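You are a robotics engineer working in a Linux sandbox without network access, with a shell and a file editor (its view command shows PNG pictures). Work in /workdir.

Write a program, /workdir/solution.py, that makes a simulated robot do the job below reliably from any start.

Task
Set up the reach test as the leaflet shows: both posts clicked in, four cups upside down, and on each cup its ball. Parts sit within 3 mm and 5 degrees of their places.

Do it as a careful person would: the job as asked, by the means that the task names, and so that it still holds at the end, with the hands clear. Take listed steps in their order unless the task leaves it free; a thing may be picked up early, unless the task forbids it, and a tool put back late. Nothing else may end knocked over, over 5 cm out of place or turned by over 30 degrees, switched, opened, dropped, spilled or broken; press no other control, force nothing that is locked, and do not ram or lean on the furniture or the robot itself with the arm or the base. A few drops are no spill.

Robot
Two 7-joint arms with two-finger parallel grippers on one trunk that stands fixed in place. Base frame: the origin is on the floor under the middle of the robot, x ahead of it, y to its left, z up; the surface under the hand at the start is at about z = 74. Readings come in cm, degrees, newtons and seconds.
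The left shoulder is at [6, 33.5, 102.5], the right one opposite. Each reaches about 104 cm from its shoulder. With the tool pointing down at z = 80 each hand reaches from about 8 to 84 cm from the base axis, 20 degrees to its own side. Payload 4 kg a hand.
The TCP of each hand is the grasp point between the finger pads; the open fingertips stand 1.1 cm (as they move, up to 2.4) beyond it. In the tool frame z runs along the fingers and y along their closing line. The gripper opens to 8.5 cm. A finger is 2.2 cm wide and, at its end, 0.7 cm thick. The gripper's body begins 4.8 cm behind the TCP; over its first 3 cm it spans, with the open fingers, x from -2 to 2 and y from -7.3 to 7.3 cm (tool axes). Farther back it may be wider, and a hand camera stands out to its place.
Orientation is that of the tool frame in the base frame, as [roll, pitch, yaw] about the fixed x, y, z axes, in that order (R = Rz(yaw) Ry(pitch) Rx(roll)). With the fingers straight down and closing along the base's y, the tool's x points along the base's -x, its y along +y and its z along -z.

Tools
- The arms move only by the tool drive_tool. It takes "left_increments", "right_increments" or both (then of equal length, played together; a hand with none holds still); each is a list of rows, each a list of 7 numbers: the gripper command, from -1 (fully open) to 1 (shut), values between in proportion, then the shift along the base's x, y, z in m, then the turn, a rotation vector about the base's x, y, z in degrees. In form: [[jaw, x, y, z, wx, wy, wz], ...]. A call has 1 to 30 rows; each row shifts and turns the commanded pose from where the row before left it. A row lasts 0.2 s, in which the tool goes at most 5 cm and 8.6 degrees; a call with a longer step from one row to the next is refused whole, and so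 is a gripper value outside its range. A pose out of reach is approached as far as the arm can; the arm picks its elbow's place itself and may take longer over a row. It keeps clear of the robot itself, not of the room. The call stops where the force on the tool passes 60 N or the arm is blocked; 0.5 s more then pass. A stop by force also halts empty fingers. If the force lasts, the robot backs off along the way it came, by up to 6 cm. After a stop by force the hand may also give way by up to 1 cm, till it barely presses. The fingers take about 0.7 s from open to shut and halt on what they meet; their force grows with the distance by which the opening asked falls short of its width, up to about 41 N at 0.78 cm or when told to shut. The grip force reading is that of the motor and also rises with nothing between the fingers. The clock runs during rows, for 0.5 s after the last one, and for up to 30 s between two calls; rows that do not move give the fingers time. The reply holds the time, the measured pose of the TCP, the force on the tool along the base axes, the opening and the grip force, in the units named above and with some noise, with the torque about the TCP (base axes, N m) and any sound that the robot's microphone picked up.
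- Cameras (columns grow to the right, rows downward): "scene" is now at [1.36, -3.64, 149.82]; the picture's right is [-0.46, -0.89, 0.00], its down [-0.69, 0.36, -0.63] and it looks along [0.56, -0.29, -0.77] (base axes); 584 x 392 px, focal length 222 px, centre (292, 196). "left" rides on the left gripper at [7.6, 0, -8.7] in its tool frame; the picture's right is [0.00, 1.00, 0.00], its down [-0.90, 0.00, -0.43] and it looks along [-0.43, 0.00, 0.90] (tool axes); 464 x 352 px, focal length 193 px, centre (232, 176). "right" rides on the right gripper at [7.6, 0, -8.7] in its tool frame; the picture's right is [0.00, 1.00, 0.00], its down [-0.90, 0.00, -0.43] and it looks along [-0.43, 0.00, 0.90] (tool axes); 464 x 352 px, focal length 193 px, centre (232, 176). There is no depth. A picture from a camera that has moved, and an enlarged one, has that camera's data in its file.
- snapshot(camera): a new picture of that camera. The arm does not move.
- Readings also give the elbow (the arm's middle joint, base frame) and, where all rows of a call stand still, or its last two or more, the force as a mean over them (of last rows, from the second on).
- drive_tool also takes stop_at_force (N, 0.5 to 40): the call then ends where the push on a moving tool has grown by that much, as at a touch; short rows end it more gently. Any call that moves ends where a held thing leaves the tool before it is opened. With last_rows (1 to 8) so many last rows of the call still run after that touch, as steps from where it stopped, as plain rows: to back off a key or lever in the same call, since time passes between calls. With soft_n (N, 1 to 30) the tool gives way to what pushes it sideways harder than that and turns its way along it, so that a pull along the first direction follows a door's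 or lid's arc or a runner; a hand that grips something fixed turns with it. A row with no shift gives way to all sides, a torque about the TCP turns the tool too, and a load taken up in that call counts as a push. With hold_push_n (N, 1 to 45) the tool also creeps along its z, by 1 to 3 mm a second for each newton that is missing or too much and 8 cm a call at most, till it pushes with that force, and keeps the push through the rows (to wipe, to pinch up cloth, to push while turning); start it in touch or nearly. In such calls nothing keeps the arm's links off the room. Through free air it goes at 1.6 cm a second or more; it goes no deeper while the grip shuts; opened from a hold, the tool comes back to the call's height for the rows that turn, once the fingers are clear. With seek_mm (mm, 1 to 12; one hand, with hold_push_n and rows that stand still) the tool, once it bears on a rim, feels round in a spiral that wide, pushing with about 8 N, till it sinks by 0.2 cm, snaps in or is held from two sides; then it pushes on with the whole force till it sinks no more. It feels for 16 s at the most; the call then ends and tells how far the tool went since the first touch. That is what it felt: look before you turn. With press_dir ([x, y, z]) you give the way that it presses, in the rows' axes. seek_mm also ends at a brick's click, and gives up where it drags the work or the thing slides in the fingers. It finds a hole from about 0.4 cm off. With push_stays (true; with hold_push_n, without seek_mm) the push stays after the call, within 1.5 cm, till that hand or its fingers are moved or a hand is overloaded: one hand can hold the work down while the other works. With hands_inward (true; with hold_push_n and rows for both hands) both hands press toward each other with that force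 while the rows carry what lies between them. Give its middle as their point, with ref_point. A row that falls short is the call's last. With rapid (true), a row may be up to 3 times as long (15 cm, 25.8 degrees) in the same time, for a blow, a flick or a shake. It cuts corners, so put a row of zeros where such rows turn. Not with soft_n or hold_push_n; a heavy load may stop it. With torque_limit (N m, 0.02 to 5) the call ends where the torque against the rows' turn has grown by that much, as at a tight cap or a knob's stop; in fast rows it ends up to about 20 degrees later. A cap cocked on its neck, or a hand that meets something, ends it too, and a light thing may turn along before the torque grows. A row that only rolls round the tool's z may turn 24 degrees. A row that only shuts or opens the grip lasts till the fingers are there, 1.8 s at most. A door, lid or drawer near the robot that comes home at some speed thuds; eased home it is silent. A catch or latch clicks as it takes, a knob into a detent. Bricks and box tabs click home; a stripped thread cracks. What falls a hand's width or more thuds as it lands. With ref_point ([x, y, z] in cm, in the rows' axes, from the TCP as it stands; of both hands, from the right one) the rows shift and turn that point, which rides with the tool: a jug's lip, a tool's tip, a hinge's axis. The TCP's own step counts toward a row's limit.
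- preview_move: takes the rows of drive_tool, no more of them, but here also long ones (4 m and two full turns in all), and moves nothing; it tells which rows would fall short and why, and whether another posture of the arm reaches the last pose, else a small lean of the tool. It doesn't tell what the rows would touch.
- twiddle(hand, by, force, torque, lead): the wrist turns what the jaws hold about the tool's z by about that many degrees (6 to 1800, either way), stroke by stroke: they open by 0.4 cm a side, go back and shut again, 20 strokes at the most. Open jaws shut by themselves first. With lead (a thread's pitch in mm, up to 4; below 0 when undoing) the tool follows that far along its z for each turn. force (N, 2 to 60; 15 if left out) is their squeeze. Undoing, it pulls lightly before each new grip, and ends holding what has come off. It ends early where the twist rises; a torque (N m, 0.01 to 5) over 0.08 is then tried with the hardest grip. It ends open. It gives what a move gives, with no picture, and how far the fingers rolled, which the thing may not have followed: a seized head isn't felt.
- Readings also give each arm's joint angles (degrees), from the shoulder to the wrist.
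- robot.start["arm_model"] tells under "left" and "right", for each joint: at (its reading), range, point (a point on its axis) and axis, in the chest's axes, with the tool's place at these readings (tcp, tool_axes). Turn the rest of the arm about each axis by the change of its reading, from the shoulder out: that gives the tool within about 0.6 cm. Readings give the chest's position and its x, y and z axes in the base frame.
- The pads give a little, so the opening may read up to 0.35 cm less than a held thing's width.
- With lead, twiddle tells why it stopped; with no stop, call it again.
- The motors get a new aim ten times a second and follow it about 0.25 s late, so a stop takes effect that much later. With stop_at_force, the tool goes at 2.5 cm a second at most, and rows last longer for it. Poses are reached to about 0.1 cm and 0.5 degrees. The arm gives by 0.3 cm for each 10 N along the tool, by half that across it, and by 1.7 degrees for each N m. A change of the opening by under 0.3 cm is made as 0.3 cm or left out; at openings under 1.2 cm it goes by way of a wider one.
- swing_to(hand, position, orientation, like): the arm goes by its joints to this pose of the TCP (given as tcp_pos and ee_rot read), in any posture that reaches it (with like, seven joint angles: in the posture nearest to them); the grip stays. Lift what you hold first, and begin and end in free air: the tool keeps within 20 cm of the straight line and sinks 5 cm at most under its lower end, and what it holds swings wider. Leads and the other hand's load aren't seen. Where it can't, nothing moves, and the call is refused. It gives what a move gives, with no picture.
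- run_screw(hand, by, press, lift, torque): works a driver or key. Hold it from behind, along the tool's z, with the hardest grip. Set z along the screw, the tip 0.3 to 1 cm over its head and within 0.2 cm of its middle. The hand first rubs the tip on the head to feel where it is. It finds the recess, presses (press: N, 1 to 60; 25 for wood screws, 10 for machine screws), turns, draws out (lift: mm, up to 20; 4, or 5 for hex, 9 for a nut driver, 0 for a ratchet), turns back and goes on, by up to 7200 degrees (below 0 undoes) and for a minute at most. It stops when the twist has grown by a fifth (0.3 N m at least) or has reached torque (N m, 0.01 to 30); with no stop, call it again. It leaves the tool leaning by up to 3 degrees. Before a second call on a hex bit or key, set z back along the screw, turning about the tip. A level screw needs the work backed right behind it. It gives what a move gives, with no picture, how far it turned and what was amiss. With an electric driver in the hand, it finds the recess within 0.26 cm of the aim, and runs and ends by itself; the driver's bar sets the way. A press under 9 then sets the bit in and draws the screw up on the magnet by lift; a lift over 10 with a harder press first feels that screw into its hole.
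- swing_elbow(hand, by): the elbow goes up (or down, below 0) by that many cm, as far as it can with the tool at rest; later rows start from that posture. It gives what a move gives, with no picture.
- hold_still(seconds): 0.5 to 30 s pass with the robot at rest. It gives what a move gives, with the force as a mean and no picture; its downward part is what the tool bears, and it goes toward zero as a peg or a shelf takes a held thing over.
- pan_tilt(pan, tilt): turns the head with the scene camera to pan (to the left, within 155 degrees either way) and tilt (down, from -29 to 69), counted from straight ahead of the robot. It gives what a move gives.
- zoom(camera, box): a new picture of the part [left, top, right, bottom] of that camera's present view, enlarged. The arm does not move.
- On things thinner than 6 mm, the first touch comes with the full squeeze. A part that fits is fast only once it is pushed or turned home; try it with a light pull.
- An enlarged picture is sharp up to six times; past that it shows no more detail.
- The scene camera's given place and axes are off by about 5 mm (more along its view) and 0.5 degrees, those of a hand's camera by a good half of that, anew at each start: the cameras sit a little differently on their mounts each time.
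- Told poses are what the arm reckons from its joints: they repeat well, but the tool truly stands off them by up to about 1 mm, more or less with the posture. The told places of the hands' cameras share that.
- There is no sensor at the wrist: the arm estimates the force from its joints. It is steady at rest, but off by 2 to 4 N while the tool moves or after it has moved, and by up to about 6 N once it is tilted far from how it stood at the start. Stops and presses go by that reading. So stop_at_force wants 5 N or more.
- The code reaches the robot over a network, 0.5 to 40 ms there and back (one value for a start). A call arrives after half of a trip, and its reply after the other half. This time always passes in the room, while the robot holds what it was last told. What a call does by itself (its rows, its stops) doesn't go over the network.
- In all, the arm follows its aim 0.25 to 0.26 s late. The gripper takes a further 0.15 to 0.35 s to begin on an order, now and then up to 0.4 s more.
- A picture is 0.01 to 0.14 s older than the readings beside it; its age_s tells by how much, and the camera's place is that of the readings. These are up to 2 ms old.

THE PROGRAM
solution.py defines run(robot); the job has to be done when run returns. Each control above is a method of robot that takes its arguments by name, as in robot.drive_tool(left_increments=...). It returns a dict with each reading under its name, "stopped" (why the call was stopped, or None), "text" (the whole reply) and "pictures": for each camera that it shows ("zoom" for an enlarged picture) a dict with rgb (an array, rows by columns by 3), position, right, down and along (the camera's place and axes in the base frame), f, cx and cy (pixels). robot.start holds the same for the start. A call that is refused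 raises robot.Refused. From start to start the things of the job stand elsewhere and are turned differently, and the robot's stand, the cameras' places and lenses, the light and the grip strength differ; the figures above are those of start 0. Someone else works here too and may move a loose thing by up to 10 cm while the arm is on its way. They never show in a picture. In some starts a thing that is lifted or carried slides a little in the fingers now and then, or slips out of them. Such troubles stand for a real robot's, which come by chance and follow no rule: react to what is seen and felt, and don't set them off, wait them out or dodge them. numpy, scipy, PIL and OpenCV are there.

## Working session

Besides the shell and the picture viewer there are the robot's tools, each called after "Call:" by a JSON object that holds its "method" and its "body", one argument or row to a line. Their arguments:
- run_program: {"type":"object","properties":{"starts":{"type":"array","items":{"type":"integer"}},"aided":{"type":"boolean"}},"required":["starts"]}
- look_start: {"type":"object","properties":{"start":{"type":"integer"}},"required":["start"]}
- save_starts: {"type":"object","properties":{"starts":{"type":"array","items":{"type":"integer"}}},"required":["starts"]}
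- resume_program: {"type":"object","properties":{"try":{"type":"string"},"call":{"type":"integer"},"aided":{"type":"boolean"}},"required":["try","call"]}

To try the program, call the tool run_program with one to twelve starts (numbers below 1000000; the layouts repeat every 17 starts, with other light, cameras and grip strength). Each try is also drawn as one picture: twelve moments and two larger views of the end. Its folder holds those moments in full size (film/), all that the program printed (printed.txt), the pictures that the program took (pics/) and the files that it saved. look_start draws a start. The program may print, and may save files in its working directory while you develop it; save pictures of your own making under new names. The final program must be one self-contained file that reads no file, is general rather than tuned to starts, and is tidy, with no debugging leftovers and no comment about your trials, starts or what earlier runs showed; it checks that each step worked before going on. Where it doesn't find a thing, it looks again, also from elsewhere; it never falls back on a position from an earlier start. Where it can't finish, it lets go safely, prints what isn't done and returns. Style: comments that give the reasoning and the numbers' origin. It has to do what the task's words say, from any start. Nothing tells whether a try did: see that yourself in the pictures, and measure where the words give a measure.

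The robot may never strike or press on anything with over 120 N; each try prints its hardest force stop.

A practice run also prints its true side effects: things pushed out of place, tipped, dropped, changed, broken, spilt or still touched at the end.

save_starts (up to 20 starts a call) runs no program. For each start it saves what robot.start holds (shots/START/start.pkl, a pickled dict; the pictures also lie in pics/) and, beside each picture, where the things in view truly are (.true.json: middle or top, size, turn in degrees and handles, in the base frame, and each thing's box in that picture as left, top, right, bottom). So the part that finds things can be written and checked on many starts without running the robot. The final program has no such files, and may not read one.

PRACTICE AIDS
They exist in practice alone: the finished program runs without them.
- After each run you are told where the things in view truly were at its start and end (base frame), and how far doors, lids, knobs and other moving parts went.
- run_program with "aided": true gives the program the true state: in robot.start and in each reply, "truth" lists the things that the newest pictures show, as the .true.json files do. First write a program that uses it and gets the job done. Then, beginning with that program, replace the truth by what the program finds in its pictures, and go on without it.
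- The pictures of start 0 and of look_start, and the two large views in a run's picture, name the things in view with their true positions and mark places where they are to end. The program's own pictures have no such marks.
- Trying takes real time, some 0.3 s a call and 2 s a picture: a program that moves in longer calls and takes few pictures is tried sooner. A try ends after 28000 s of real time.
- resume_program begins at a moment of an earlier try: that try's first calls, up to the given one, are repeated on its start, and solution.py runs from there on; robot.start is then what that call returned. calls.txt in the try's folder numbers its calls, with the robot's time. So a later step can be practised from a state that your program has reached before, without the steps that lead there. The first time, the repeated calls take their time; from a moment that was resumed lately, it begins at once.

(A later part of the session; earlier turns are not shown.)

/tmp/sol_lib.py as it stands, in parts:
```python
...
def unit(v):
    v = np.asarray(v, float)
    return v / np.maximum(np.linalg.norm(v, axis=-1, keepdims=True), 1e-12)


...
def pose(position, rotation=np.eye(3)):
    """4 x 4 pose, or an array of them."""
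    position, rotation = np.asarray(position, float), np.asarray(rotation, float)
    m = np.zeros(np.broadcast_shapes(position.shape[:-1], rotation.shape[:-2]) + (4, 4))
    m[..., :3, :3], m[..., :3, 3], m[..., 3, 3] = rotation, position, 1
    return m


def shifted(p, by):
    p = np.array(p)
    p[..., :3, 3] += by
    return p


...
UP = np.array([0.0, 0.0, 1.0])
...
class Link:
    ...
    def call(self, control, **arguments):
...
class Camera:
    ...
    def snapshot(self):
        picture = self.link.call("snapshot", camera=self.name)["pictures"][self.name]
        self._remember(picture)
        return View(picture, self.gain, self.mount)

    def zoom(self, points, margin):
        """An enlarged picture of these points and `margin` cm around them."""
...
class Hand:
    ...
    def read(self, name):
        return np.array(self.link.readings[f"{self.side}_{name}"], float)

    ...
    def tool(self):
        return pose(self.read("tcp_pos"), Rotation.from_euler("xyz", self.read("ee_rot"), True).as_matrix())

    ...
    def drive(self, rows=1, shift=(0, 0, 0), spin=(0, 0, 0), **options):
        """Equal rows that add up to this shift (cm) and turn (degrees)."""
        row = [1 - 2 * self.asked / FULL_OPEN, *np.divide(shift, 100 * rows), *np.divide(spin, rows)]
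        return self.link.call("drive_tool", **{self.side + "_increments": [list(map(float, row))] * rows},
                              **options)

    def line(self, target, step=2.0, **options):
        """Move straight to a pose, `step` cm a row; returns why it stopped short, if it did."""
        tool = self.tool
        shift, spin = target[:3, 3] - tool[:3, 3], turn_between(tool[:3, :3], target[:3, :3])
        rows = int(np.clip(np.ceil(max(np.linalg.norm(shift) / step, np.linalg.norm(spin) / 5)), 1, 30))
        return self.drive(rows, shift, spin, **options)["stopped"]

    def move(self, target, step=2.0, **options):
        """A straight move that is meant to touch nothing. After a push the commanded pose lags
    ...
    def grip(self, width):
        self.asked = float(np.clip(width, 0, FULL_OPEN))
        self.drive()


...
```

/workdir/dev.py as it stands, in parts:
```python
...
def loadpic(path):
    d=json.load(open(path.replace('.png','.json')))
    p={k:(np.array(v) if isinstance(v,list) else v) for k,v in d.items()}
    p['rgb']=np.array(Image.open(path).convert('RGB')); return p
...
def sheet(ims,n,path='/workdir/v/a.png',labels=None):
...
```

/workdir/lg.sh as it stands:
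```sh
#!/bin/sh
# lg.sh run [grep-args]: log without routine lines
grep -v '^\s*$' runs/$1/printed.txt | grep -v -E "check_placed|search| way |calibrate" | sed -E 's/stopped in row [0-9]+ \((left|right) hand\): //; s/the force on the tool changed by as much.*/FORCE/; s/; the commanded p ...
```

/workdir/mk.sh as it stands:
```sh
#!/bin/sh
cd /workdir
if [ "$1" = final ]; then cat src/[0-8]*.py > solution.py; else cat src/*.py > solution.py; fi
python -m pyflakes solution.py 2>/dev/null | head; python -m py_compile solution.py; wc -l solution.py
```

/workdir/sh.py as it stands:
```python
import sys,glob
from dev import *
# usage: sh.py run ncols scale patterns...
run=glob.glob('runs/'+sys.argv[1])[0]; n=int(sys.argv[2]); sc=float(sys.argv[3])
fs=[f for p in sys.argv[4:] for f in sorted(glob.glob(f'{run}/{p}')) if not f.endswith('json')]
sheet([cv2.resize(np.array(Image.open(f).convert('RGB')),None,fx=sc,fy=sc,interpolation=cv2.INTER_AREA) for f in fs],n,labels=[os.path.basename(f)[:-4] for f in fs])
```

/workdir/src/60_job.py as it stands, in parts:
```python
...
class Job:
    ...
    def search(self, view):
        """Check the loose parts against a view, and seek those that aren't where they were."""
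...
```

Call:
{"method": "resume_program", "body": {
  "try": "025_start8",
  "call": 92,
  "aided": true
}}

```text
start 8: the program ran to its end; ended at 188 s after 16 calls; force stops 0; side effects: wt cup near broken; picture: runs/027_start8/film.png
truly, at the start (base frame, cm): target cup middle [47.1, -5.6, 76.2], turned 64.0 degrees; target ball middle [74.9, 1.0, 76.0], turned -83.0 degrees; target cup middle [74.4, 9.5, 76.2], turned 124.0 degrees; target ball middle [69.3, -28.7, 76.0], turned -178.0 degrees; target cup middle [55.5, -0.2, 76.2], turned 85.0 degrees; target ball middle [47.1, -16.1, 76.0], turned 90.0 degrees; target cup middle [57.8, 12.0, 76.2], turned 124.0 degrees; target ball middle [38.5, -22.3, 76.0], turned -171.0 degrees; short post middle [69.3, -11.6, 76.6], turned -169.0 degrees; tall post middle [68.4, -46.0, 75.9], turned -48.0 degrees; gripper finger middle [54.1, 24.0, 75.8], turned -90.0 degrees; ball holder middle [64.0, -35.5, 74.5], turned -90.0 degrees; gripper finger middle [58.9, 24.0, 75.8], turned -90.0 degrees; finger stand middle [56.5, 24.5, 74.7], turned -90.0 degrees; joint pin middle [53.9, 33.5, 74.8], turned -90.0 degrees; joint pin middle [53.9, 38.5, 74.8], turned -90.0 degrees
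truly, at the end (base frame, cm): target cup middle [47.1, -5.6, 76.2], turned 64.0 degrees; target ball middle [74.9, 1.0, 76.0], turned -83.0 degrees; target cup middle [74.5, 9.5, 76.2], turned 124.0 degrees; target ball middle [69.3, -28.7, 76.0], turned -178.0 degrees; target cup middle [55.5, -0.2, 76.2], turned 85.0 degrees; target ball middle [47.1, -16.1, 76.0], turned 90.0 degrees; target cup middle [57.8, 12.0, 76.2], turned 124.0 degrees; target ball middle [38.5, -22.3, 76.0], turned -171.0 degrees; short post middle [64.4, -13.4, 77.8], turned -179.0 degrees; tall post middle [64.4, -23.8, 79.5], turned -180.0 degrees; gripper palm middle [73.5, 22.7, 76.3], turned -90.0 degrees; gripper finger middle [58.9, 24.0, 75.8], turned -90.0 degrees; finger stand middle [56.5, 24.5, 74.7], turned -90.0 degrees; gripper finger middle [54.1, 24.0, 75.8], turned -90.0 degrees; forearm link middle [73.5, 34.8, 76.4], turned -90.0 degrees; link stand middle [73.5, 36.5, 75.3], turned -90.0 degrees
3.2 3.68 18.2 [] {'centre': [74.5, 9.5, 76.2], 'size': [5.0, 5.0, 4.5], 'yaw': 124.0, 'tilt': 180, 'foot_top_z': [74.0, 78.5]}
[85 176s]     drive_tool left z 78.34 F [1.7, -0.7, 0.3] stopped: None ['heard: crack']
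2.89 3.4 20.3 [] {'centre': [74.5, 9.5, 76.2], 'size': [5.0, 5.0, 4.5], 'yaw': 124.0, 'tilt': 180, 'foot_top_z': [74.0, 78.5]}
2.5 3.21 30.3 [] {'centre': [74.5, 9.5, 76.2], 'size': [5.0, 5.0, 4.5], 'yaw': 124.0, 'tilt': 180, 'foot_top_z': [74.0, 78.5]}
0 3.08 33.2 [] {'centre': [74.5, 9.5, 76.2], 'size': [5.0, 5.0, 4.5], 'yaw': 124.0, 'tilt': 180, 'foot_top_z': [74.0, 78.5]}
[92 185s] grip 3.50 -> 3.49 F 0.1 (0.0)
3.49
[94 188s] placed 2
```

```bash
cd /workdir && cat > resume.txt <<'E'
025_start8/state82.pkl
h=job.hands[0]; R=job.link.robot
for a in (3.25,3.2,3.15,3.1,3.05,3.0,2.95):
    h.asked=a; r=h.drive(); f0=h.read('grip_force'); r2=h.drive(5)
    hd=[l for l in (r['text']+r2['text']).split('\n') if 'heard' in l]
    print(a, h.opening, f0, h.read('grip_force'), hd)
    h.asked=5.5; h.drive()
    if hd: break
h.drive(3,(0,0,6))
E
./mk.sh
```

```text
1510 solution.py
```

Call:
{"method": "resume_program", "body": {
  "try": "025_start8",
  "call": 92
}}

```text
start 8: the program ran to its end; ended at 205 s after 22 calls; force stops 0; side effects: none; picture: runs/028_start8/film.png
truly, at the start (base frame, cm): target cup middle [47.1, -5.6, 76.2], turned 64.0 degrees; target ball middle [74.9, 1.0, 76.0], turned -83.0 degrees; target cup middle [74.4, 9.5, 76.2], turned 124.0 degrees; target ball middle [69.3, -28.7, 76.0], turned -178.0 degrees; target cup middle [55.5, -0.2, 76.2], turned 85.0 degrees; target ball middle [47.1, -16.1, 76.0], turned 90.0 degrees; target cup middle [57.8, 12.0, 76.2], turned 124.0 degrees; target ball middle [38.5, -22.3, 76.0], turned -171.0 degrees; short post middle [69.3, -11.6, 76.6], turned -169.0 degrees; tall post middle [68.4, -46.0, 75.9], turned -48.0 degrees; gripper finger middle [54.1, 24.0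, 75.8], turned -90.0 degrees; ball holder middle [64.0, -35.5, 74.5], turned -90.0 degrees; gripper finger middle [58.9, 24.0, 75.8], turned -90.0 degrees; finger stand middle [56.5, 24.5, 74.7], turned -90.0 degrees; joint pin middle [53.9, 33.5, 74.8], turned -90.0 degrees; joint pin middle [53.9, 38.5, 74.8], turned -90.0 degrees
truly, at the end (base frame, cm): target cup middle [47.1, -5.6, 76.2], turned 64.0 degrees; target ball middle [74.9, 1.0, 76.0], turned -83.0 degrees; target cup middle [74.6, 9.5, 76.2], turned 124.0 degrees; target ball middle [69.3, -28.7, 76.0], turned -178.0 degrees; target cup middle [55.5, -0.2, 76.2], turned 85.0 degrees; target ball middle [47.1, -16.1, 76.0], turned 90.0 degrees; target cup middle [57.8, 12.0, 76.2], turned 124.0 degrees; target ball middle [38.5, -22.3, 76.0], turned -171.0 degrees; short post middle [64.4, -13.4, 77.8], turned -179.0 degrees; tall post middle [64.4, -23.8, 79.5], turned -180.0 degrees; gripper palm middle [73.5, 22.7, 76.3], turned -90.0 degrees; gripper finger middle [58.9, 24.0, 75.8], turned -90.0 degrees; finger stand middle [56.5, 24.5, 74.7], turned -90.0 degrees; gripper finger middle [54.1, 24.0, 75.8], turned -90.0 degrees; forearm link middle [73.5, 34.8, 76.4], turned -90.0 degrees; link stand middle [73.5, 36.5, 75.3], turned -90.0 degrees
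3.25 3.68 17.9 18.2 []
3.2 3.68 18.2 18.1 []
3.15 3.64 19.1 19.0 []
3.1 3.64 20.8 22.1 []
3.05 3.6 21.8 21.8 []
3.0 3.6 22.1 21.6 []
2.95 3.56 23.0 22.4 []
[104 205s] placed 2
```

```bash
cd /workdir && cat > resume.txt <<'E'
025_start8/state82.pkl
h=job.hands[0]; R=job.link.robot
def tr():
    r=R.zoom(camera='left',box=[100,50,364,350])
    c=[t for t in r['truth'] if 'cup' in t['name']]
    t=min(c,key=lambda t:np.linalg.norm(np.array(t['centre'])-h.tool[:3,3]))
    return np.array(t['centre'])-h.tool[:3,3], t.get('tilt')
T0=h.tool; d0=tr()[0]
for k in range(10):
    h.asked=3.2; h.drive(); out=''
    a=tr()[0]
    for sh,n in (((0,0,6),3),((-6,4,2),6),((6,-4,-2),6)):
        r=h.drive(n,sh); b,ti=tr(); out+=f' | {np.round(b-a,1)} {ti} {h.opening} {"LEFT" if r["stopped"] else ""}'
        if r['stopped']: break
    print(k,f'{r["time_s"]:.0f}',out)
    if r['stopped']: break
    h.line(shifted(T0,(d0-b)*[0,0,1]),1.0); h.asked=5.5; h.drive()
    T0=shifted(h.tool,tr()[0]-d0); h.line(T0)
E
./mk.sh
```

```text
1510 solution.py
```

Call:
{"method": "resume_program", "body": {
  "try": "025_start8",
  "call": 92,
  "aided": true
}}

```text
start 8: the program ran to its end; ended at 177 s after 9 calls; force stops 0; side effects: none; picture: runs/029_start8/film.png
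truly, at the start (base frame, cm): target cup middle [47.1, -5.6, 76.2], turned 64.0 degrees; target ball middle [74.9, 1.0, 76.0], turned -83.0 degrees; target cup middle [74.4, 9.5, 76.2], turned 124.0 degrees; target ball middle [69.3, -28.7, 76.0], turned -178.0 degrees; target cup middle [55.5, -0.2, 76.2], turned 85.0 degrees; target ball middle [47.1, -16.1, 76.0], turned 90.0 degrees; target cup middle [57.8, 12.0, 76.2], turned 124.0 degrees; target ball middle [38.5, -22.3, 76.0], turned -171.0 degrees; short post middle [69.3, -11.6, 76.6], turned -169.0 degrees; tall post middle [68.4, -46.0, 75.9], turned -48.0 degrees; gripper finger middle [54.1, 24.0, 75.8], turned -90.0 degrees; ball holder middle [64.0, -35.5, 74.5], turned -90.0 degrees; gripper finger middle [58.9, 24.0, 75.8], turned -90.0 degrees; finger stand middle [56.5, 24.5, 74.7], turned -90.0 degrees; joint pin middle [53.9, 33.5, 74.8], turned -90.0 degrees; joint pin middle [53.9, 38.5, 74.8], turned -90.0 degrees
truly, at the end (base frame, cm): target cup middle [47.1, -5.6, 76.2], turned 64.0 degrees; target ball middle [74.9, 1.0, 76.0], turned -83.0 degrees; target cup middle [72.2, 11.2, 76.2], turned 124.0 degrees; target ball middle [69.3, -28.7, 76.0], turned -178.0 degrees; target cup middle [55.5, -0.2, 76.2], turned 85.0 degrees; target ball middle [47.1, -16.1, 76.0], turned 90.0 degrees; target cup middle [57.8, 12.0, 76.2], turned 124.0 degrees; target ball middle [38.5, -22.3, 76.0], turned -171.0 degrees; short post middle [64.4, -13.4, 77.8], turned -179.0 degrees; tall post middle [64.4, -23.8, 79.5], turned -180.0 degrees; gripper palm middle [73.5, 22.7, 76.3], turned -90.0 degrees; gripper finger middle [58.9, 24.0, 75.8], turned -90.0 degrees; finger stand middle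 [56.5, 24.5, 74.7], turned -90.0 degrees; gripper finger middle [54.1, 24.0, 75.8], turned -90.0 degrees; forearm link middle [73.5, 34.8, 76.4], turned -90.0 degrees; link stand middle [73.5, 36.5, 75.3], turned -90.0 degrees
[86 177s]     drive_tool left z 84.42 F [-0.1, 0.3, 0.0] stopped: stopped in row 6 (left hand): the held thing left the tool; the commanded pose is now the measured one []
0 177  | [0.  0.1 0.1] 180 3.68  | [-0.  0. -0.] 180 3.68  | [-1.8  1.4 -6.1] 180 3.21 LEFT
[86 177s] placed 2
```

```bash
cd /workdir && cat > resume.txt <<'E'
025_start8/state82.pkl
h=job.hands[0]; R=job.link.robot
def tr():
    r=R.zoom(camera='left',box=[100,50,364,350])
    c=[t for t in r['truth'] if 'cup' in t['name']]
    t=min(c,key=lambda t:np.linalg.norm(np.array(t['centre'])-h.tool[:3,3]))
    return np.array(t['centre'])-h.tool[:3,3], t.get('tilt')
T0=h.tool; d0=tr()[0]; outs=[]
for k in range(14):
    h.asked=3.2; h.drive(); out=''
    a=tr()[0]
    for sh,n in (((0,0,4),3),((-6,4,0),6),((6,-4,0),6),((-6,4,0),6),((6,-4,0),6)):
        r=h.drive(n,sh); b,ti=tr(); out+=f' {np.round(b-a,1)[2]}{"LEFT" if r["stopped"] else ""}'
        if r['stopped']: break
    outs.append(f'{k} {r["time_s"]:.0f}'+out)
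    if ti!=180: break
    if not r['stopped']: h.line(shifted(T0,(d0-b)*[0,0,1]),1.0)
    h.asked=5.5; h.drive()
    T0=shifted(h.tool,tr()[0]-d0); h.line(shifted(T0,4*UP)); h.line(T0)
print(' | '.join(outs))
E
./mk.sh
```

```text
1510 solution.py
```

Call:
{"method": "resume_program", "body": {
  "try": "025_start8",
  "call": 92,
  "aided": true
}}

```text
start 8: the program ran to its end; ended at 361 s after 214 calls; force stops 0; side effects: wt cup near is still touched; picture: runs/030_start8/film.png
truly, at the start (base frame, cm): target cup middle [47.1, -5.6, 76.2], turned 64.0 degrees; target ball middle [74.9, 1.0, 76.0], turned -83.0 degrees; target cup middle [74.4, 9.5, 76.2], turned 124.0 degrees; target ball middle [69.3, -28.7, 76.0], turned -178.0 degrees; target cup middle [55.5, -0.2, 76.2], turned 85.0 degrees; target ball middle [47.1, -16.1, 76.0], turned 90.0 degrees; target cup middle [57.8, 12.0, 76.2], turned 124.0 degrees; target ball middle [38.5, -22.3, 76.0], turned -171.0 degrees; short post middle [69.3, -11.6, 76.6], turned -169.0 degrees; tall post middle [68.4, -46.0, 75.9], turned -48.0 degrees; gripper finger middle [54.1, 24.0, 75.8], turned -90.0 degrees; ball holder middle [64.0, -35.5, 74.5], turned -90.0 degrees; gripper finger middle [58.9, 24.0, 75.8], turned -90.0 degrees; finger stand middle [56.5, 24.5, 74.7], turned -90.0 degrees; joint pin middle [53.9, 33.5, 74.8], turned -90.0 degrees; joint pin middle [53.9, 38.5, 74.8], turned -90.0 degrees
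truly, at the end (base frame, cm): target cup middle [47.1, -5.6, 76.2], turned 64.0 degrees; target ball middle [74.9, 1.0, 76.0], turned -83.0 degrees; target cup middle [71.8, 13.2, 80.0], turned 126.0 degrees; target ball middle [69.3, -28.7, 76.0], turned -178.0 degrees; target cup middle [55.5, -0.2, 76.2], turned 85.0 degrees; target ball middle [47.1, -16.1, 76.0], turned 90.0 degrees; target cup middle [57.8, 12.0, 76.2], turned 124.0 degrees; target ball middle [38.5, -22.3, 76.0], turned -171.0 degrees; short post middle [64.4, -13.4, 77.8], turned -179.0 degrees; tall post middle [64.4, -23.8, 79.5], turned -180.0 degrees; gripper palm middle [73.5, 22.7, 76.3], turned -90.0 degrees; gripper finger middle [58.9, 24.0, 75.8], turned -90.0 degrees; finger stand middle [56.5, 24.5, 74.7], turned -90.0 degrees; gripper finger middle [54.1, 24.0, 75.8], turned -90.0 degrees; forearm link middle [73.5, 34.8, 76.4], turned -90.0 degrees; link stand middle [73.5, 36.5, 75.3], turned -90.0 degrees
[127 240s]     drive_tool left z 82.24 F [1.1, -0.9, 0.0] stopped: stopped in row 6 (left hand): the held thing left the tool; the commanded pose is now the measured one []
0 181 0.0 0.0 0.0 0.0 0.0 | 1 197 0.0 0.1 0.0 0.0 -0.0 | 2 212 0.1 0.0 0.0 0.0 0.1 | 3 227 0.0 0.1 0.1 0.1 0.0 | 4 240 -0.0 -0.0 -0.0 -4.0LEFT | 5 254 0.1 0.0 -0.0 0.0 0.0 | 6 269 0.0 0.0 0.0 0.0 0.0 | 7 284 -0.0 0.0 0.1 0.1 0.0 | 8 299 0.1 0.1 0.0 0.1 0.0 | 9 315 0.1 0.1 0.1 0.1 0.0 | 10 330 0.0 0.1 0.1 0.0 0.1 | 11 346 0.1 -0.0 -0.0 0.1 0.0 | 12 361 -0.0 0.0 -0.0 -0.1 -0.2
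[206 361s] placed 2
```

```bash
cd /workdir && ls runs/025_start7/pics | sed -n '/^1[5-9]/p' | grep png | tr '\n' ' '; echo; ls runs/025_start9/pics | grep png | sed -n '/^1[4-9]/p' | tr '\n' ' '; echo; ls runs/025_start10/pics | grep png | sed -n '/^\(09\|1[0-3]\)/p' | tr '\n' ' '; echo;  ls runs/025_start11/pics | grep png | sed -n '/^1[5-9]/p' | tr '\n' ' '; echo; ls runs/025_start8/pics | grep png | sed -n '/^1[0-9]/p' | tr '\n' ' '; cat dev.py | head -60
```

```text
151_zoom.png 154_zoom.png 162_zoom.png 163_zoom.png 168_zoom.png 172_zoom.png 181_zoom.png 182_zoom.png 183_zoom.png 184_zoom.png 185_zoom.png 186_zoom.png 187_zoom.png 188_zoom.png 189_zoom.png 190_zoom.png 192_right.png 194_right.png 
140_zoom.png 155_zoom.png 156_zoom.png 163_zoom.png 168_zoom.png 179_zoom.png 180_zoom.png 181_zoom.png 182_zoom.png 183_zoom.png 184_zoom.png 185_zoom.png 186_zoom.png 187_zoom.png 188_zoom.png 191_right.png 193_right.png 195_zoom.png 196_zoom.png 197_zoom.png 198_zoom.png 199_zoom.png 
098_zoom.png 099_zoom.png 107_zoom.png 111_zoom.png 122_zoom.png 123_zoom.png 124_zoom.png 125_zoom.png 126_zoom.png 127_zoom.png 128_zoom.png 129_zoom.png 130_zoom.png 131_zoom.png 133_right.png 135_zoom.png 136_zoom.png 137_zoom.png 138_zoom.png 139_zoom.png 
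150_zoom.png 155_zoom.png 170_zoom.png 171_zoom.png 175_zoom.png 178_zoom.png 186_zoom.png 187_zoom.png 190_zoom.png 191_right.png 
102_zoom.png 103_zoom.png 111_zoom.png 115_zoom.png 127_zoom.png 128_zoom.png 129_zoom.png 130_zoom.png 132_zoom.png 133_zoom.png 134_zoom.png 135_zoom.png 136_zoom.png 137_zoom.png 138_zoom.png 139_zoom.png 140_zoom.png 141_zoom.png import pickle,json,glob,os,numpy as np,cv2
from PIL import Image
def start(i): return pickle.load(open(f'/workdir/shots/{i}/start.pkl','rb'))
def loadpic(path):
    d=json.load(open(path.replace('.png','.json')))
    p={k:(np.array(v) if isinstance(v,list) else v) for k,v in d.items()}
    p['rgb']=np.array(Image.open(path).convert('RGB')); return p
def proj(p,X):
    d=np.asarray(X,float)-p['position']; z=d@p['along']
    return np.stack([p['cx']+p['f']*(d@p['right'])/z, p['cy']+p['f']*(d@p['down'])/z],-1)
def back(p,u,v,z):
    r=p['along']+p['right']*(u-p['cx'])/p['f']+p['down']*(v-p['cy'])/p['f']
    return p['position']+r*(z-p['position'][2])/r[2]
def ortho(p,z,x0,x1,y0,y1,s,grid=10):
    xs=np.arange(x1,x0,-1/s); ys=np.arange(y1,y0,-1/s)
    X,Y=np.meshgrid(xs,ys,indexing='ij')
    uv=(proj(p,np.stack([X,Y,np.full_like(X,z)],-1))-0.5).astype(np.float32)
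    im=cv2.remap(p['rgb'],uv[...,0],uv[...,1],cv2.INTER_CUBIC)
    if grid:
        o=im.copy()
        for x in np.arange(np.ceil(x0/grid)*grid,x1,grid):
            r=int(round((x1-x)*s)); cv2.line(o,(0,r),(im.shape[1],r),(0,255,0),1); cv2.putText(im,f'{x:g}',(2,r-2),0,.35,(255,255,0))
        for y in np.arange(np.ceil(y0/grid)*grid,y1,grid):
            c=int(round((y1-y)*s)); cv2.line(o,(c,0),(c,im.shape[0]),(0,255,0),1); cv2.putText(im,f'{y:g}',(c+2,10),0,.35,(255,255,0))
        im=cv2.addWeighted(im,.7,o,.3,0)
    return im
def sheet(ims,n,path='/workdir/v/a.png',labels=None):
    h=max(i.shape[0] for i in ims); w=max(i.shape[1] for i in ims)
    W=np.zeros((h*((len(ims)+n-1)//n),w*n,3),np.uint8)
    for j,i in enumerate(ims):
        i=i.copy()
        if labels: cv2.putText(i,str(labels[j]),(4,i.shape[0]-6),0,.5,(255,0,255),2)
        W[h*(j//n):h*(j//n)+i.shape[0],w*(j%n):w*(j%n)+i.shape[1]]=i
    Image.fromarray(W).save(path)
```

```bash
cd /workdir && python - <<'E'
from dev import *
L=[('7','151'),('8','103'),('9','156'),('10','099'),('11','155')]
ims=[];labs=[]
for s,_ in L:
    t=open(f'runs/025_start{s}/printed.txt').read()
    import re
    i=t.index('left the tool'); n=int(re.search(r'\[(\d+) \d+s\] survey missing|\[(\d+) \d+s\] best_picking',t[i:])[0].split()[0][1:])
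    fs=[f for f in sorted(glob.glob(f'runs/025_start{s}/pics/*_zoom.png')) if n-3<=int(os.path.basename(f)[:3])<=n+3]
    print(s,n,fs)
E
grep -c . runs/025_start9/calls.txt; sed -n 140,160p runs/025_start9/calls.txt | tr '\n' ';'
```

```text
7 151 ['runs/025_start7/pics/151_zoom.png', 'runs/025_start7/pics/154_zoom.png']
8 103 ['runs/025_start8/pics/102_zoom.png', 'runs/025_start8/pics/103_zoom.png']
9 149 []
10 99 ['runs/025_start10/pics/098_zoom.png', 'runs/025_start10/pics/099_zoom.png']
11 155 ['runs/025_start11/pics/155_zoom.png']
258
140 275.1 s drive_tool;141 277.9 s swing_to;142 279.0 s drive_tool;143 281.9 s drive_tool;144 285.8 s swing_to;145 289.6 s swing_to;146 293.4 s swing_to;147 297.3 s swing_to;148 297.3 s zoom;149 298.2 s zoom;150 298.8 s zoom;151 298.9 s zoom;152 299.1 s zoom;153 299.1 s zoom;154 299.2 s zoom;155 299.4 s zoom;156 299.4 s zoom;157 299.5 s zoom;158 301.9 s swing_to;159 301.9 s snapshot;160 306.0 s swing_to;
```

```bash
cd /workdir && python - <<'E'
from dev import *
L=[('7','151',(31.5,1.6)),('8','103',(70.9,-3.2)),('9','156',None),('10','099',(62,14)),('11','155',None)]
ims=[]
for s,n,xy in L:
    p=loadpic(f'runs/025_start{s}/pics/{n}_zoom.png'); ims.append(p['rgb'])
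sheet(ims,3,labels=[l[0] for l in L])
E
```

```text
(no output)
```

View /workdir/v/a.png

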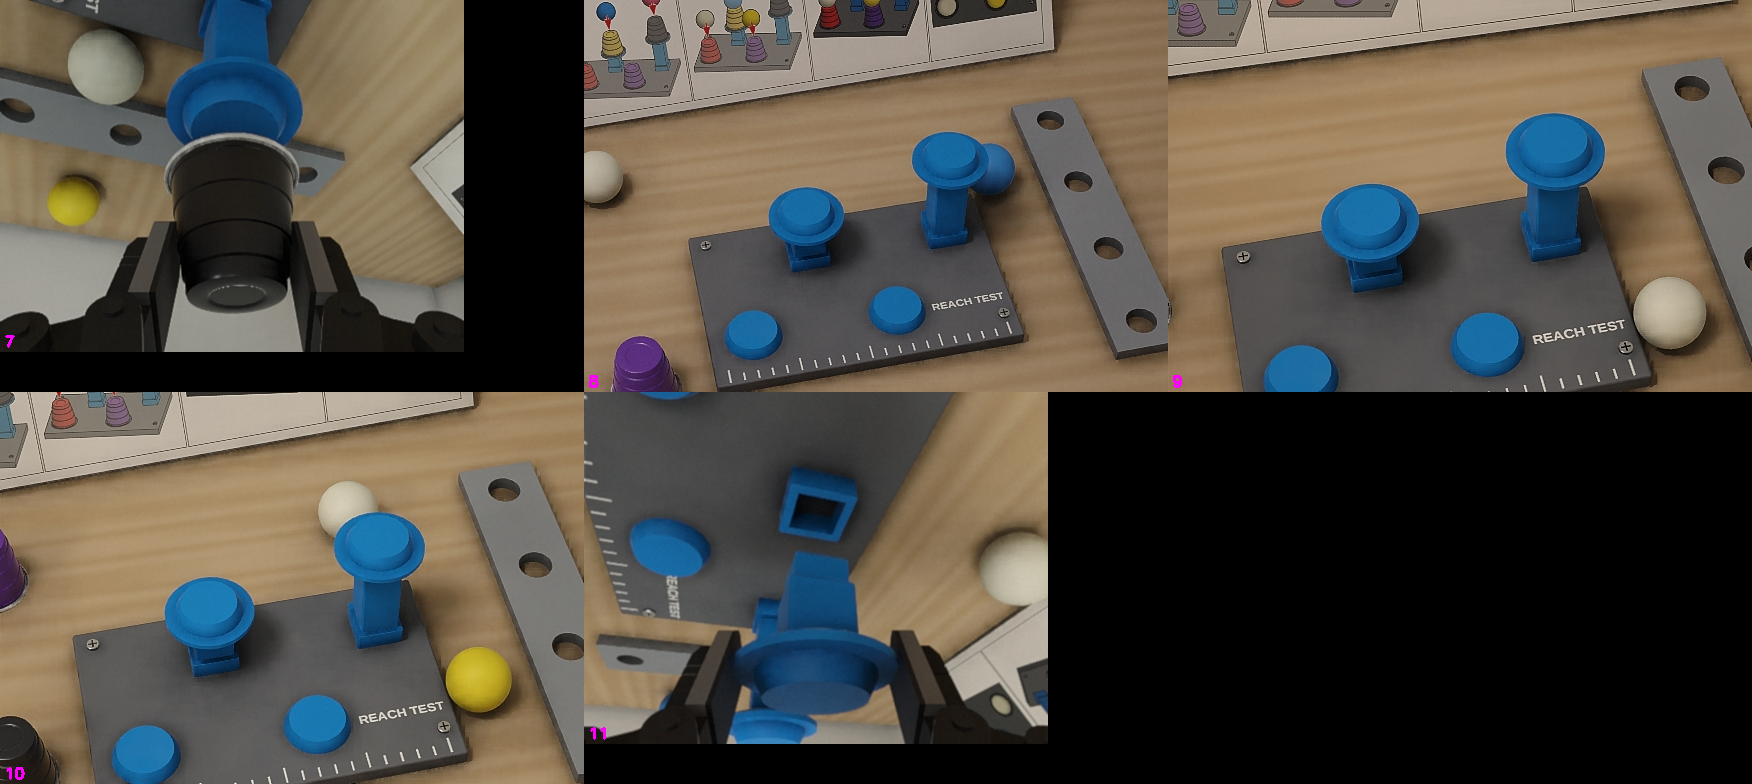

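```bash
cd /workdir && python - <<'E'
from dev import *
ims=[];labs=[]
for s in ('7','8','9','10','11'):
    fs=sorted(glob.glob(f'runs/025_start{s}/pics/*_zoom.png'))
    ps=[(f,json.load(open(f[:-3]+'json'))) for f in fs]
    c=[f for f,j in ps if j['position'][2]>140 and j['f']<620]
    print(s,c[-2:],[round(j['f']) for f,j in ps if f in c[-2:]])
    ims.append(loadpic(c[-1])['rgb']); labs.append(s)
sheet(ims,3,labels=labs)
E
```

```text
7 ['runs/025_start7/pics/408_zoom.png', 'runs/025_start7/pics/452_zoom.png'] [611, 611]
8 [] []Traceback (most recent call last):
  File "<stdin>", line 8, in <module>
IndexError: list index out of range
```

View /workdir/v/a.png

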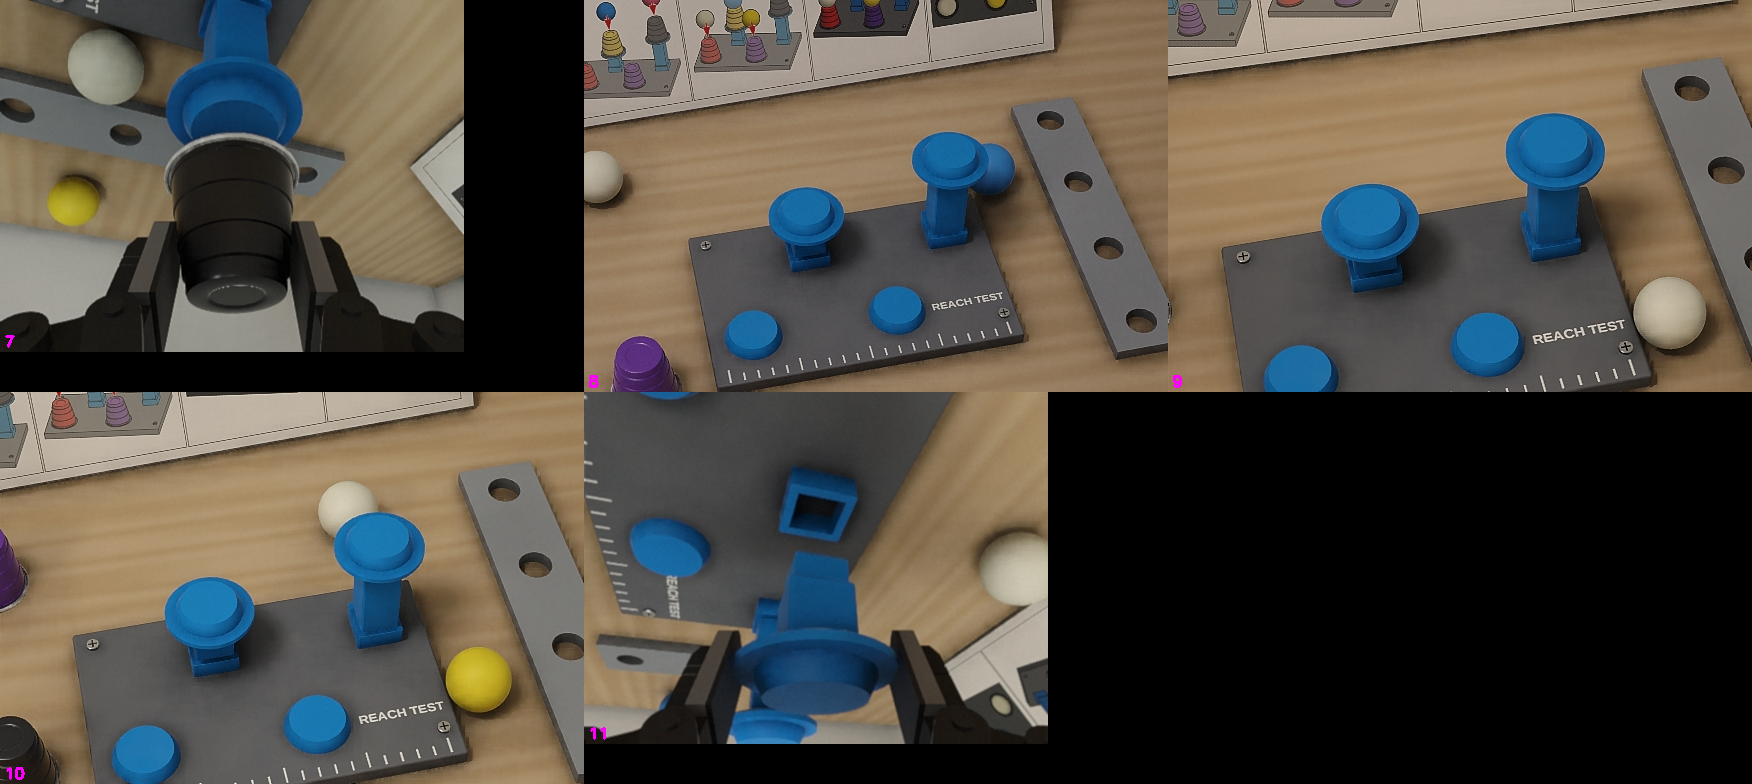

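```bash
cd /workdir && python - <<'E'
from dev import *
ims=[];labs=[]
for s in ('7','8','9','10','11'):
    fs=sorted(glob.glob(f'runs/025_start{s}/pics/*_zoom.png'))
    ps=[(f,json.load(open(f[:-3]+'json'))) for f in fs]
    ps=[(f,j) for f,j in ps if j['position'][2]>140]
    f0=ps[0][1]['f']
    c=[f for f,j in ps if abs(j['f']-f0)<12 and abs(j['cx']-ps[0][1]['cx'])<25]
    print(s,f0,c[-2:])
    ims.append(loadpic(c[-1])['rgb']); labs.append(s)
sheet(ims,3,labels=labs)
E
```

```text
7 618.5 ['runs/025_start7/pics/408_zoom.png', 'runs/025_start7/pics/452_zoom.png']
8 658.4 ['runs/025_start8/pics/138_zoom.png', 'runs/025_start8/pics/140_zoom.png']
9 602.1 ['runs/025_start9/pics/258_zoom.png', 'runs/025_start9/pics/273_zoom.png']
10 607.9 ['runs/025_start10/pics/205_zoom.png', 'runs/025_start10/pics/218_zoom.png']
11 618.1 ['runs/025_start11/pics/008_zoom.png']
```

View /workdir/v/a.png

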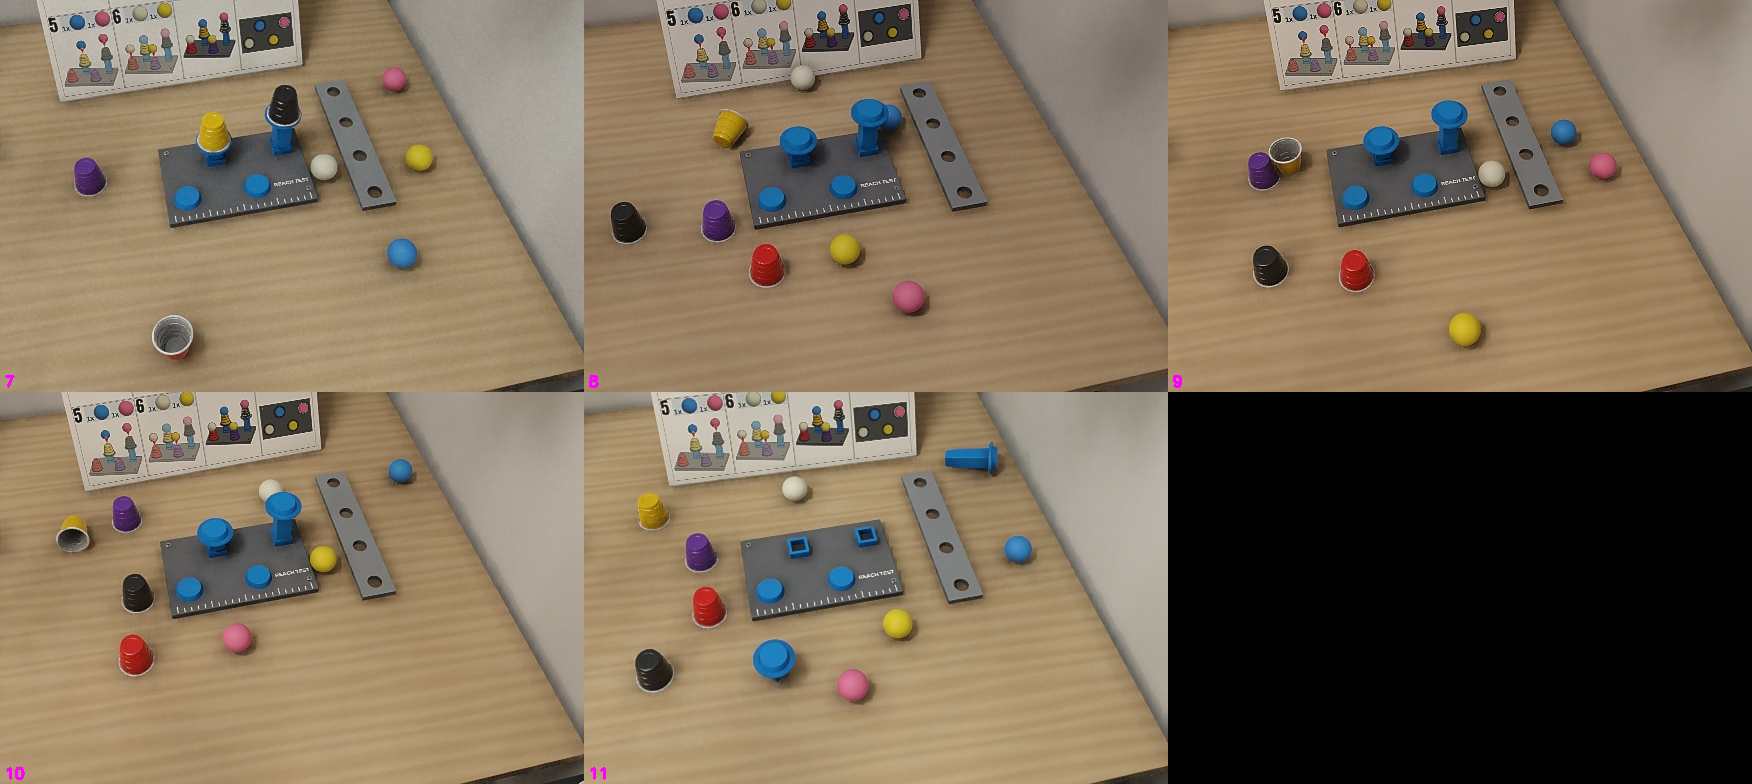

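```bash
cd /workdir && ls runs/023_start2/state*; sh lg.sh 023_start2 | grep -A4 "best_picking blue ball" | head; sed -n 305,312p runs/023_start2/calls.txt; cat > resume.txt <<'E'
023_start2/state296.pkl
h=job.hands[0] if job.hands[0].opening<4 else job.hands[1]; R=job.link.robot
h.asked=3.35
def balls():
    r=R.snapshot(camera='scene')
    return [t['centre'] for t in r['truth'] if 'target ball' in t['name']]
b0=balls(); print(h.side,h.tool[:3,3],b0)
h.drive(3,(0,0,6)); p=h.tool[:3,3]; d=unit([45-p[0],-5-p[1],0]); print('dir',d)
j=1-2*3.35/8.53
rows=[[j,*(d*0.02),0,0,0]]*2+[[-0.4,*(d*0.02),0,0,0]]*4
job.link.call('drive_tool',**{h.side+'_increments':[list(map(float,r)) for r in rows]}); print(h.tool[:3,3])
for k in range(5):
    print([b for b in balls() if b not in b0]); R.hold_still(seconds=0.5*2**k)
E
./mk.sh
```

```text
runs/023_start2/state133.pkl
runs/023_start2/state156.pkl
runs/023_start2/state186.pkl
runs/023_start2/state210.pkl
runs/023_start2/state231.pkl
runs/023_start2/state277.pkl
runs/023_start2/state30.pkl
runs/023_start2/state300.pkl
runs/023_start2/state320.pkl
runs/023_start2/state339.pkl
runs/023_start2/state351.pkl
runs/023_start2/state362.pkl
runs/023_start2/state375.pkl
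runs/023_start2/state386.pkl
runs/023_start2/state397.pkl
runs/023_start2/state408.pkl
runs/023_start2/state419.pkl
runs/023_start2/state6.pkl
runs/023_start2/state60.pkl
runs/023_start2/state91.pkl
[300 538s] best_picking blue ball at [ 50.28 -41.17 75.97] tilt 0 seated=True cost 5.2 right [ 50.81 -40.81 77.08] roll -145 lean 30 sw 15 (0.7)
[303 546s] fit#88 approach blue x=[-0.18 0.02 -0.01 0.02 0.15 -0.45] sup=1.00 vis=1.00
[306 550s] fit#89 pick blue x=[-0.01 -0.02 0.02 -0.04 0.07 0.48] sup=1.00 vis=1.00
[307 551s] grip 3.35 -> 3.53 F 6.3 (0.0)
[312 558s] fit#90 measure_held blue x=[-0.02 -0.11 0.06 0.02 1.8 -0.08] sup=0.99 vis=0.67
305 549.5 s drive_tool
306 549.5 s zoom
307 551.1 s drive_tool
308 552.2 s drive_tool
309 555.6 s swing_to
310 557.3 s swing_to
311 558.2 s drive_tool
312 558.3 s zoom
1510 solution.py
```

```bash
cd /workdir && sed -i 's/state296/state300/' resume.txt
```

```text
(no output)
```

Call:
{"method": "resume_program", "body": {
  "try": "023_start2",
  "call": 307,
  "aided": true
}}

```text
start 2: the program ran to its end; ended at 572 s after 13 calls; force stops 0; side effects: wt cup far is still touched; picture: runs/031_start2/film.png
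truly, at the start (base frame, cm): target cup middle [36.9, -0.8, 76.2], turned 86.0 degrees; target ball middle [70.0, -32.4, 76.0], turned 178.0 degrees; target cup middle [64.3, 15.1, 76.2], turned 108.0 degrees; target ball middle [50.1, -41.0, 76.0], turned 65.0 degrees; target cup middle [59.5, 4.8, 76.2], turned 94.0 degrees; target ball middle [61.5, -45.3, 76.0], turned -167.0 degrees; target cup middle [52.3, 10.9, 76.2], turned 88.0 degrees; target ball middle [43.1, -37.2, 76.0], turned -76.0 degrees; short post middle [69.3, -0.7, 76.6], turned -74.0 degrees; tall post middle [40.4, -11.7, 75.9], turned -29.0 degrees; ball holder middle [50.6, -26.2, 74.5], turned -93.0 degrees; gripper finger middle [49.1, 29.0, 75.8], turned -90.0 degrees; gripper finger middle [53.9, 29.0, 75.8], turned -90.0 degrees; finger stand middle [51.5, 29.5, 74.7], turned -90.0 degrees; joint pin middle [48.9, 38.5, 74.8], turned -90.0 degrees; joint pin middle [48.9, 43.5, 74.8], turned -90.0 degrees
truly, at the end (base frame, cm): 
right [ 50.6  -40.7   77.12] []
dir [-0.16  0.99  0.  ]
[ 48.74 -28.86  83.16]
[]
[]
[]
[]
[]
[302 554s] placed 6
```

```bash
cd /workdir && ls runs/031_start2/pics runs/031_start2/film; python sh.py 031_start2 3 0.8 'pics/*scene.png'
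```

```text
runs/031_start2/film:
00_458s.png
01_484s.png
02_512s.png
03_541s.png
04_551s.png
05_554s.png
06_554s.png
07_555s.png
08_557s.png
09_559s.png
10_564s.png
11_572s.png

runs/031_start2/pics:
354_scene.json
354_scene.png
357_scene.json
357_scene.png
359_scene.json
359_scene.png
361_scene.json
361_scene.png
363_scene.json
363_scene.png
365_scene.json
365_scene.png
```

View /workdir/v/a.png

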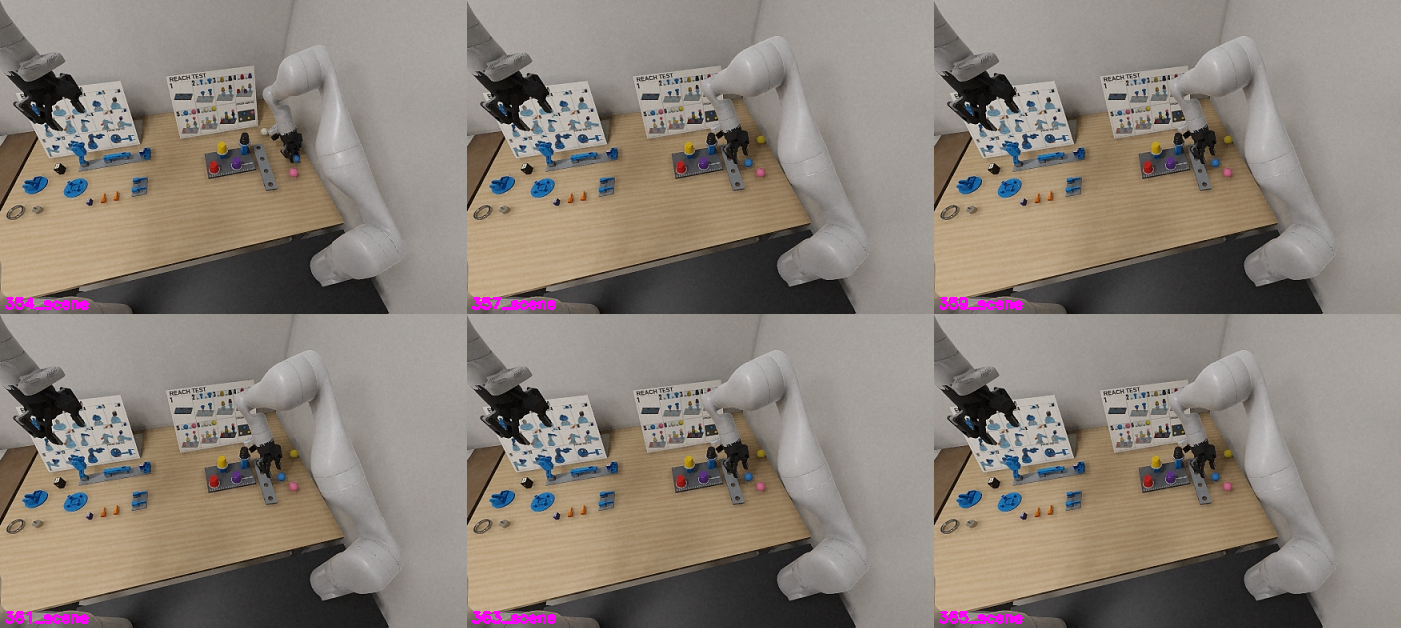

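```bash
cd /workdir && cat > resume.txt <<'E'
023_start2/state300.pkl
h=job.hands[1]; R=job.link.robot
h.asked=3.35
def ball():
    r=R.zoom(camera='scene',box=[150,180,440,375])
    return [t['centre'] for t in r['truth'] if 'ball' in t['name'] and t['centre'][0]<45 and t['centre'][1]>-34]
T0=h.tool
h.drive(4,(0,0,8)); h.drive(12,(-15,8,0)); d=np.array([0,1.,0]); j=1-2*3.35/8.53
for sp in (0.04,0.02):
    print('from',h.tool[:3,3])
    rows=[[j,*(d*sp),0,0,0]]*1+[[-0.4,*(d*sp),0,0,0]]*4
    job.link.call('drive_tool',**{'right_increments':[list(map(float,r)) for r in rows]}); print('to',h.tool[:3,3])
    h.asked=5.6
    for k in range(3):
        b=ball(); print(b); R.hold_still(seconds=1.5*2**k)
    if not b: break
    T=T0.copy(); T[:3,3]+=np.array(b[0])-[50.1,-41,76]
    h.move(shifted(T,8*UP)); h.move(T); h.grip(3.35); h.drive(4,(0,0,8)); h.line(pose([35.6,-32.7,h.tool[2,3]],h.tool[:3,:3]))
E
./mk.sh
```

```text
1510 solution.py
```

Call:
{"method": "resume_program", "body": {
  "try": "023_start2",
  "call": 307,
  "aided": true
}}

```text
start 2: the program ran to its end; ended at 569 s after 9 calls; force stops 0; side effects: none; picture: runs/032_start2/film.png
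truly, at the start (base frame, cm): target cup middle [36.9, -0.8, 76.2], turned 86.0 degrees; target ball middle [70.0, -32.4, 76.0], turned 178.0 degrees; target cup middle [64.3, 15.1, 76.2], turned 108.0 degrees; target ball middle [50.1, -41.0, 76.0], turned 65.0 degrees; target cup middle [59.5, 4.8, 76.2], turned 94.0 degrees; target ball middle [61.5, -45.3, 76.0], turned -167.0 degrees; target cup middle [52.3, 10.9, 76.2], turned 88.0 degrees; target ball middle [43.1, -37.2, 76.0], turned -76.0 degrees; short post middle [69.3, -0.7, 76.6], turned -74.0 degrees; tall post middle [40.4, -11.7, 75.9], turned -29.0 degrees; ball holder middle [50.6, -26.2, 74.5], turned -93.0 degrees; gripper finger middle [49.1, 29.0, 75.8], turned -90.0 degrees; gripper finger middle [53.9, 29.0, 75.8], turned -90.0 degrees; finger stand middle [51.5, 29.5, 74.7], turned -90.0 degrees; joint pin middle [48.9, 38.5, 74.8], turned -90.0 degrees; joint pin middle [48.9, 43.5, 74.8], turned -90.0 degrees
truly, at the end (base frame, cm): 
from [ 35.61 -32.68  85.11]
[303 557s]     drive_tool right z 85.06 F [-0.6, 2.0, -0.1] stopped: None ['heard: thud']
to [ 35.6  -12.68  85.06]
[]
[]
[]
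[303 557s] placed 6
```

```bash
cd /workdir && python sh.py 032_start2 3 0.8 'pics/*zoom.png' 'film/0[789]*' 
```

```text
(no output)
```

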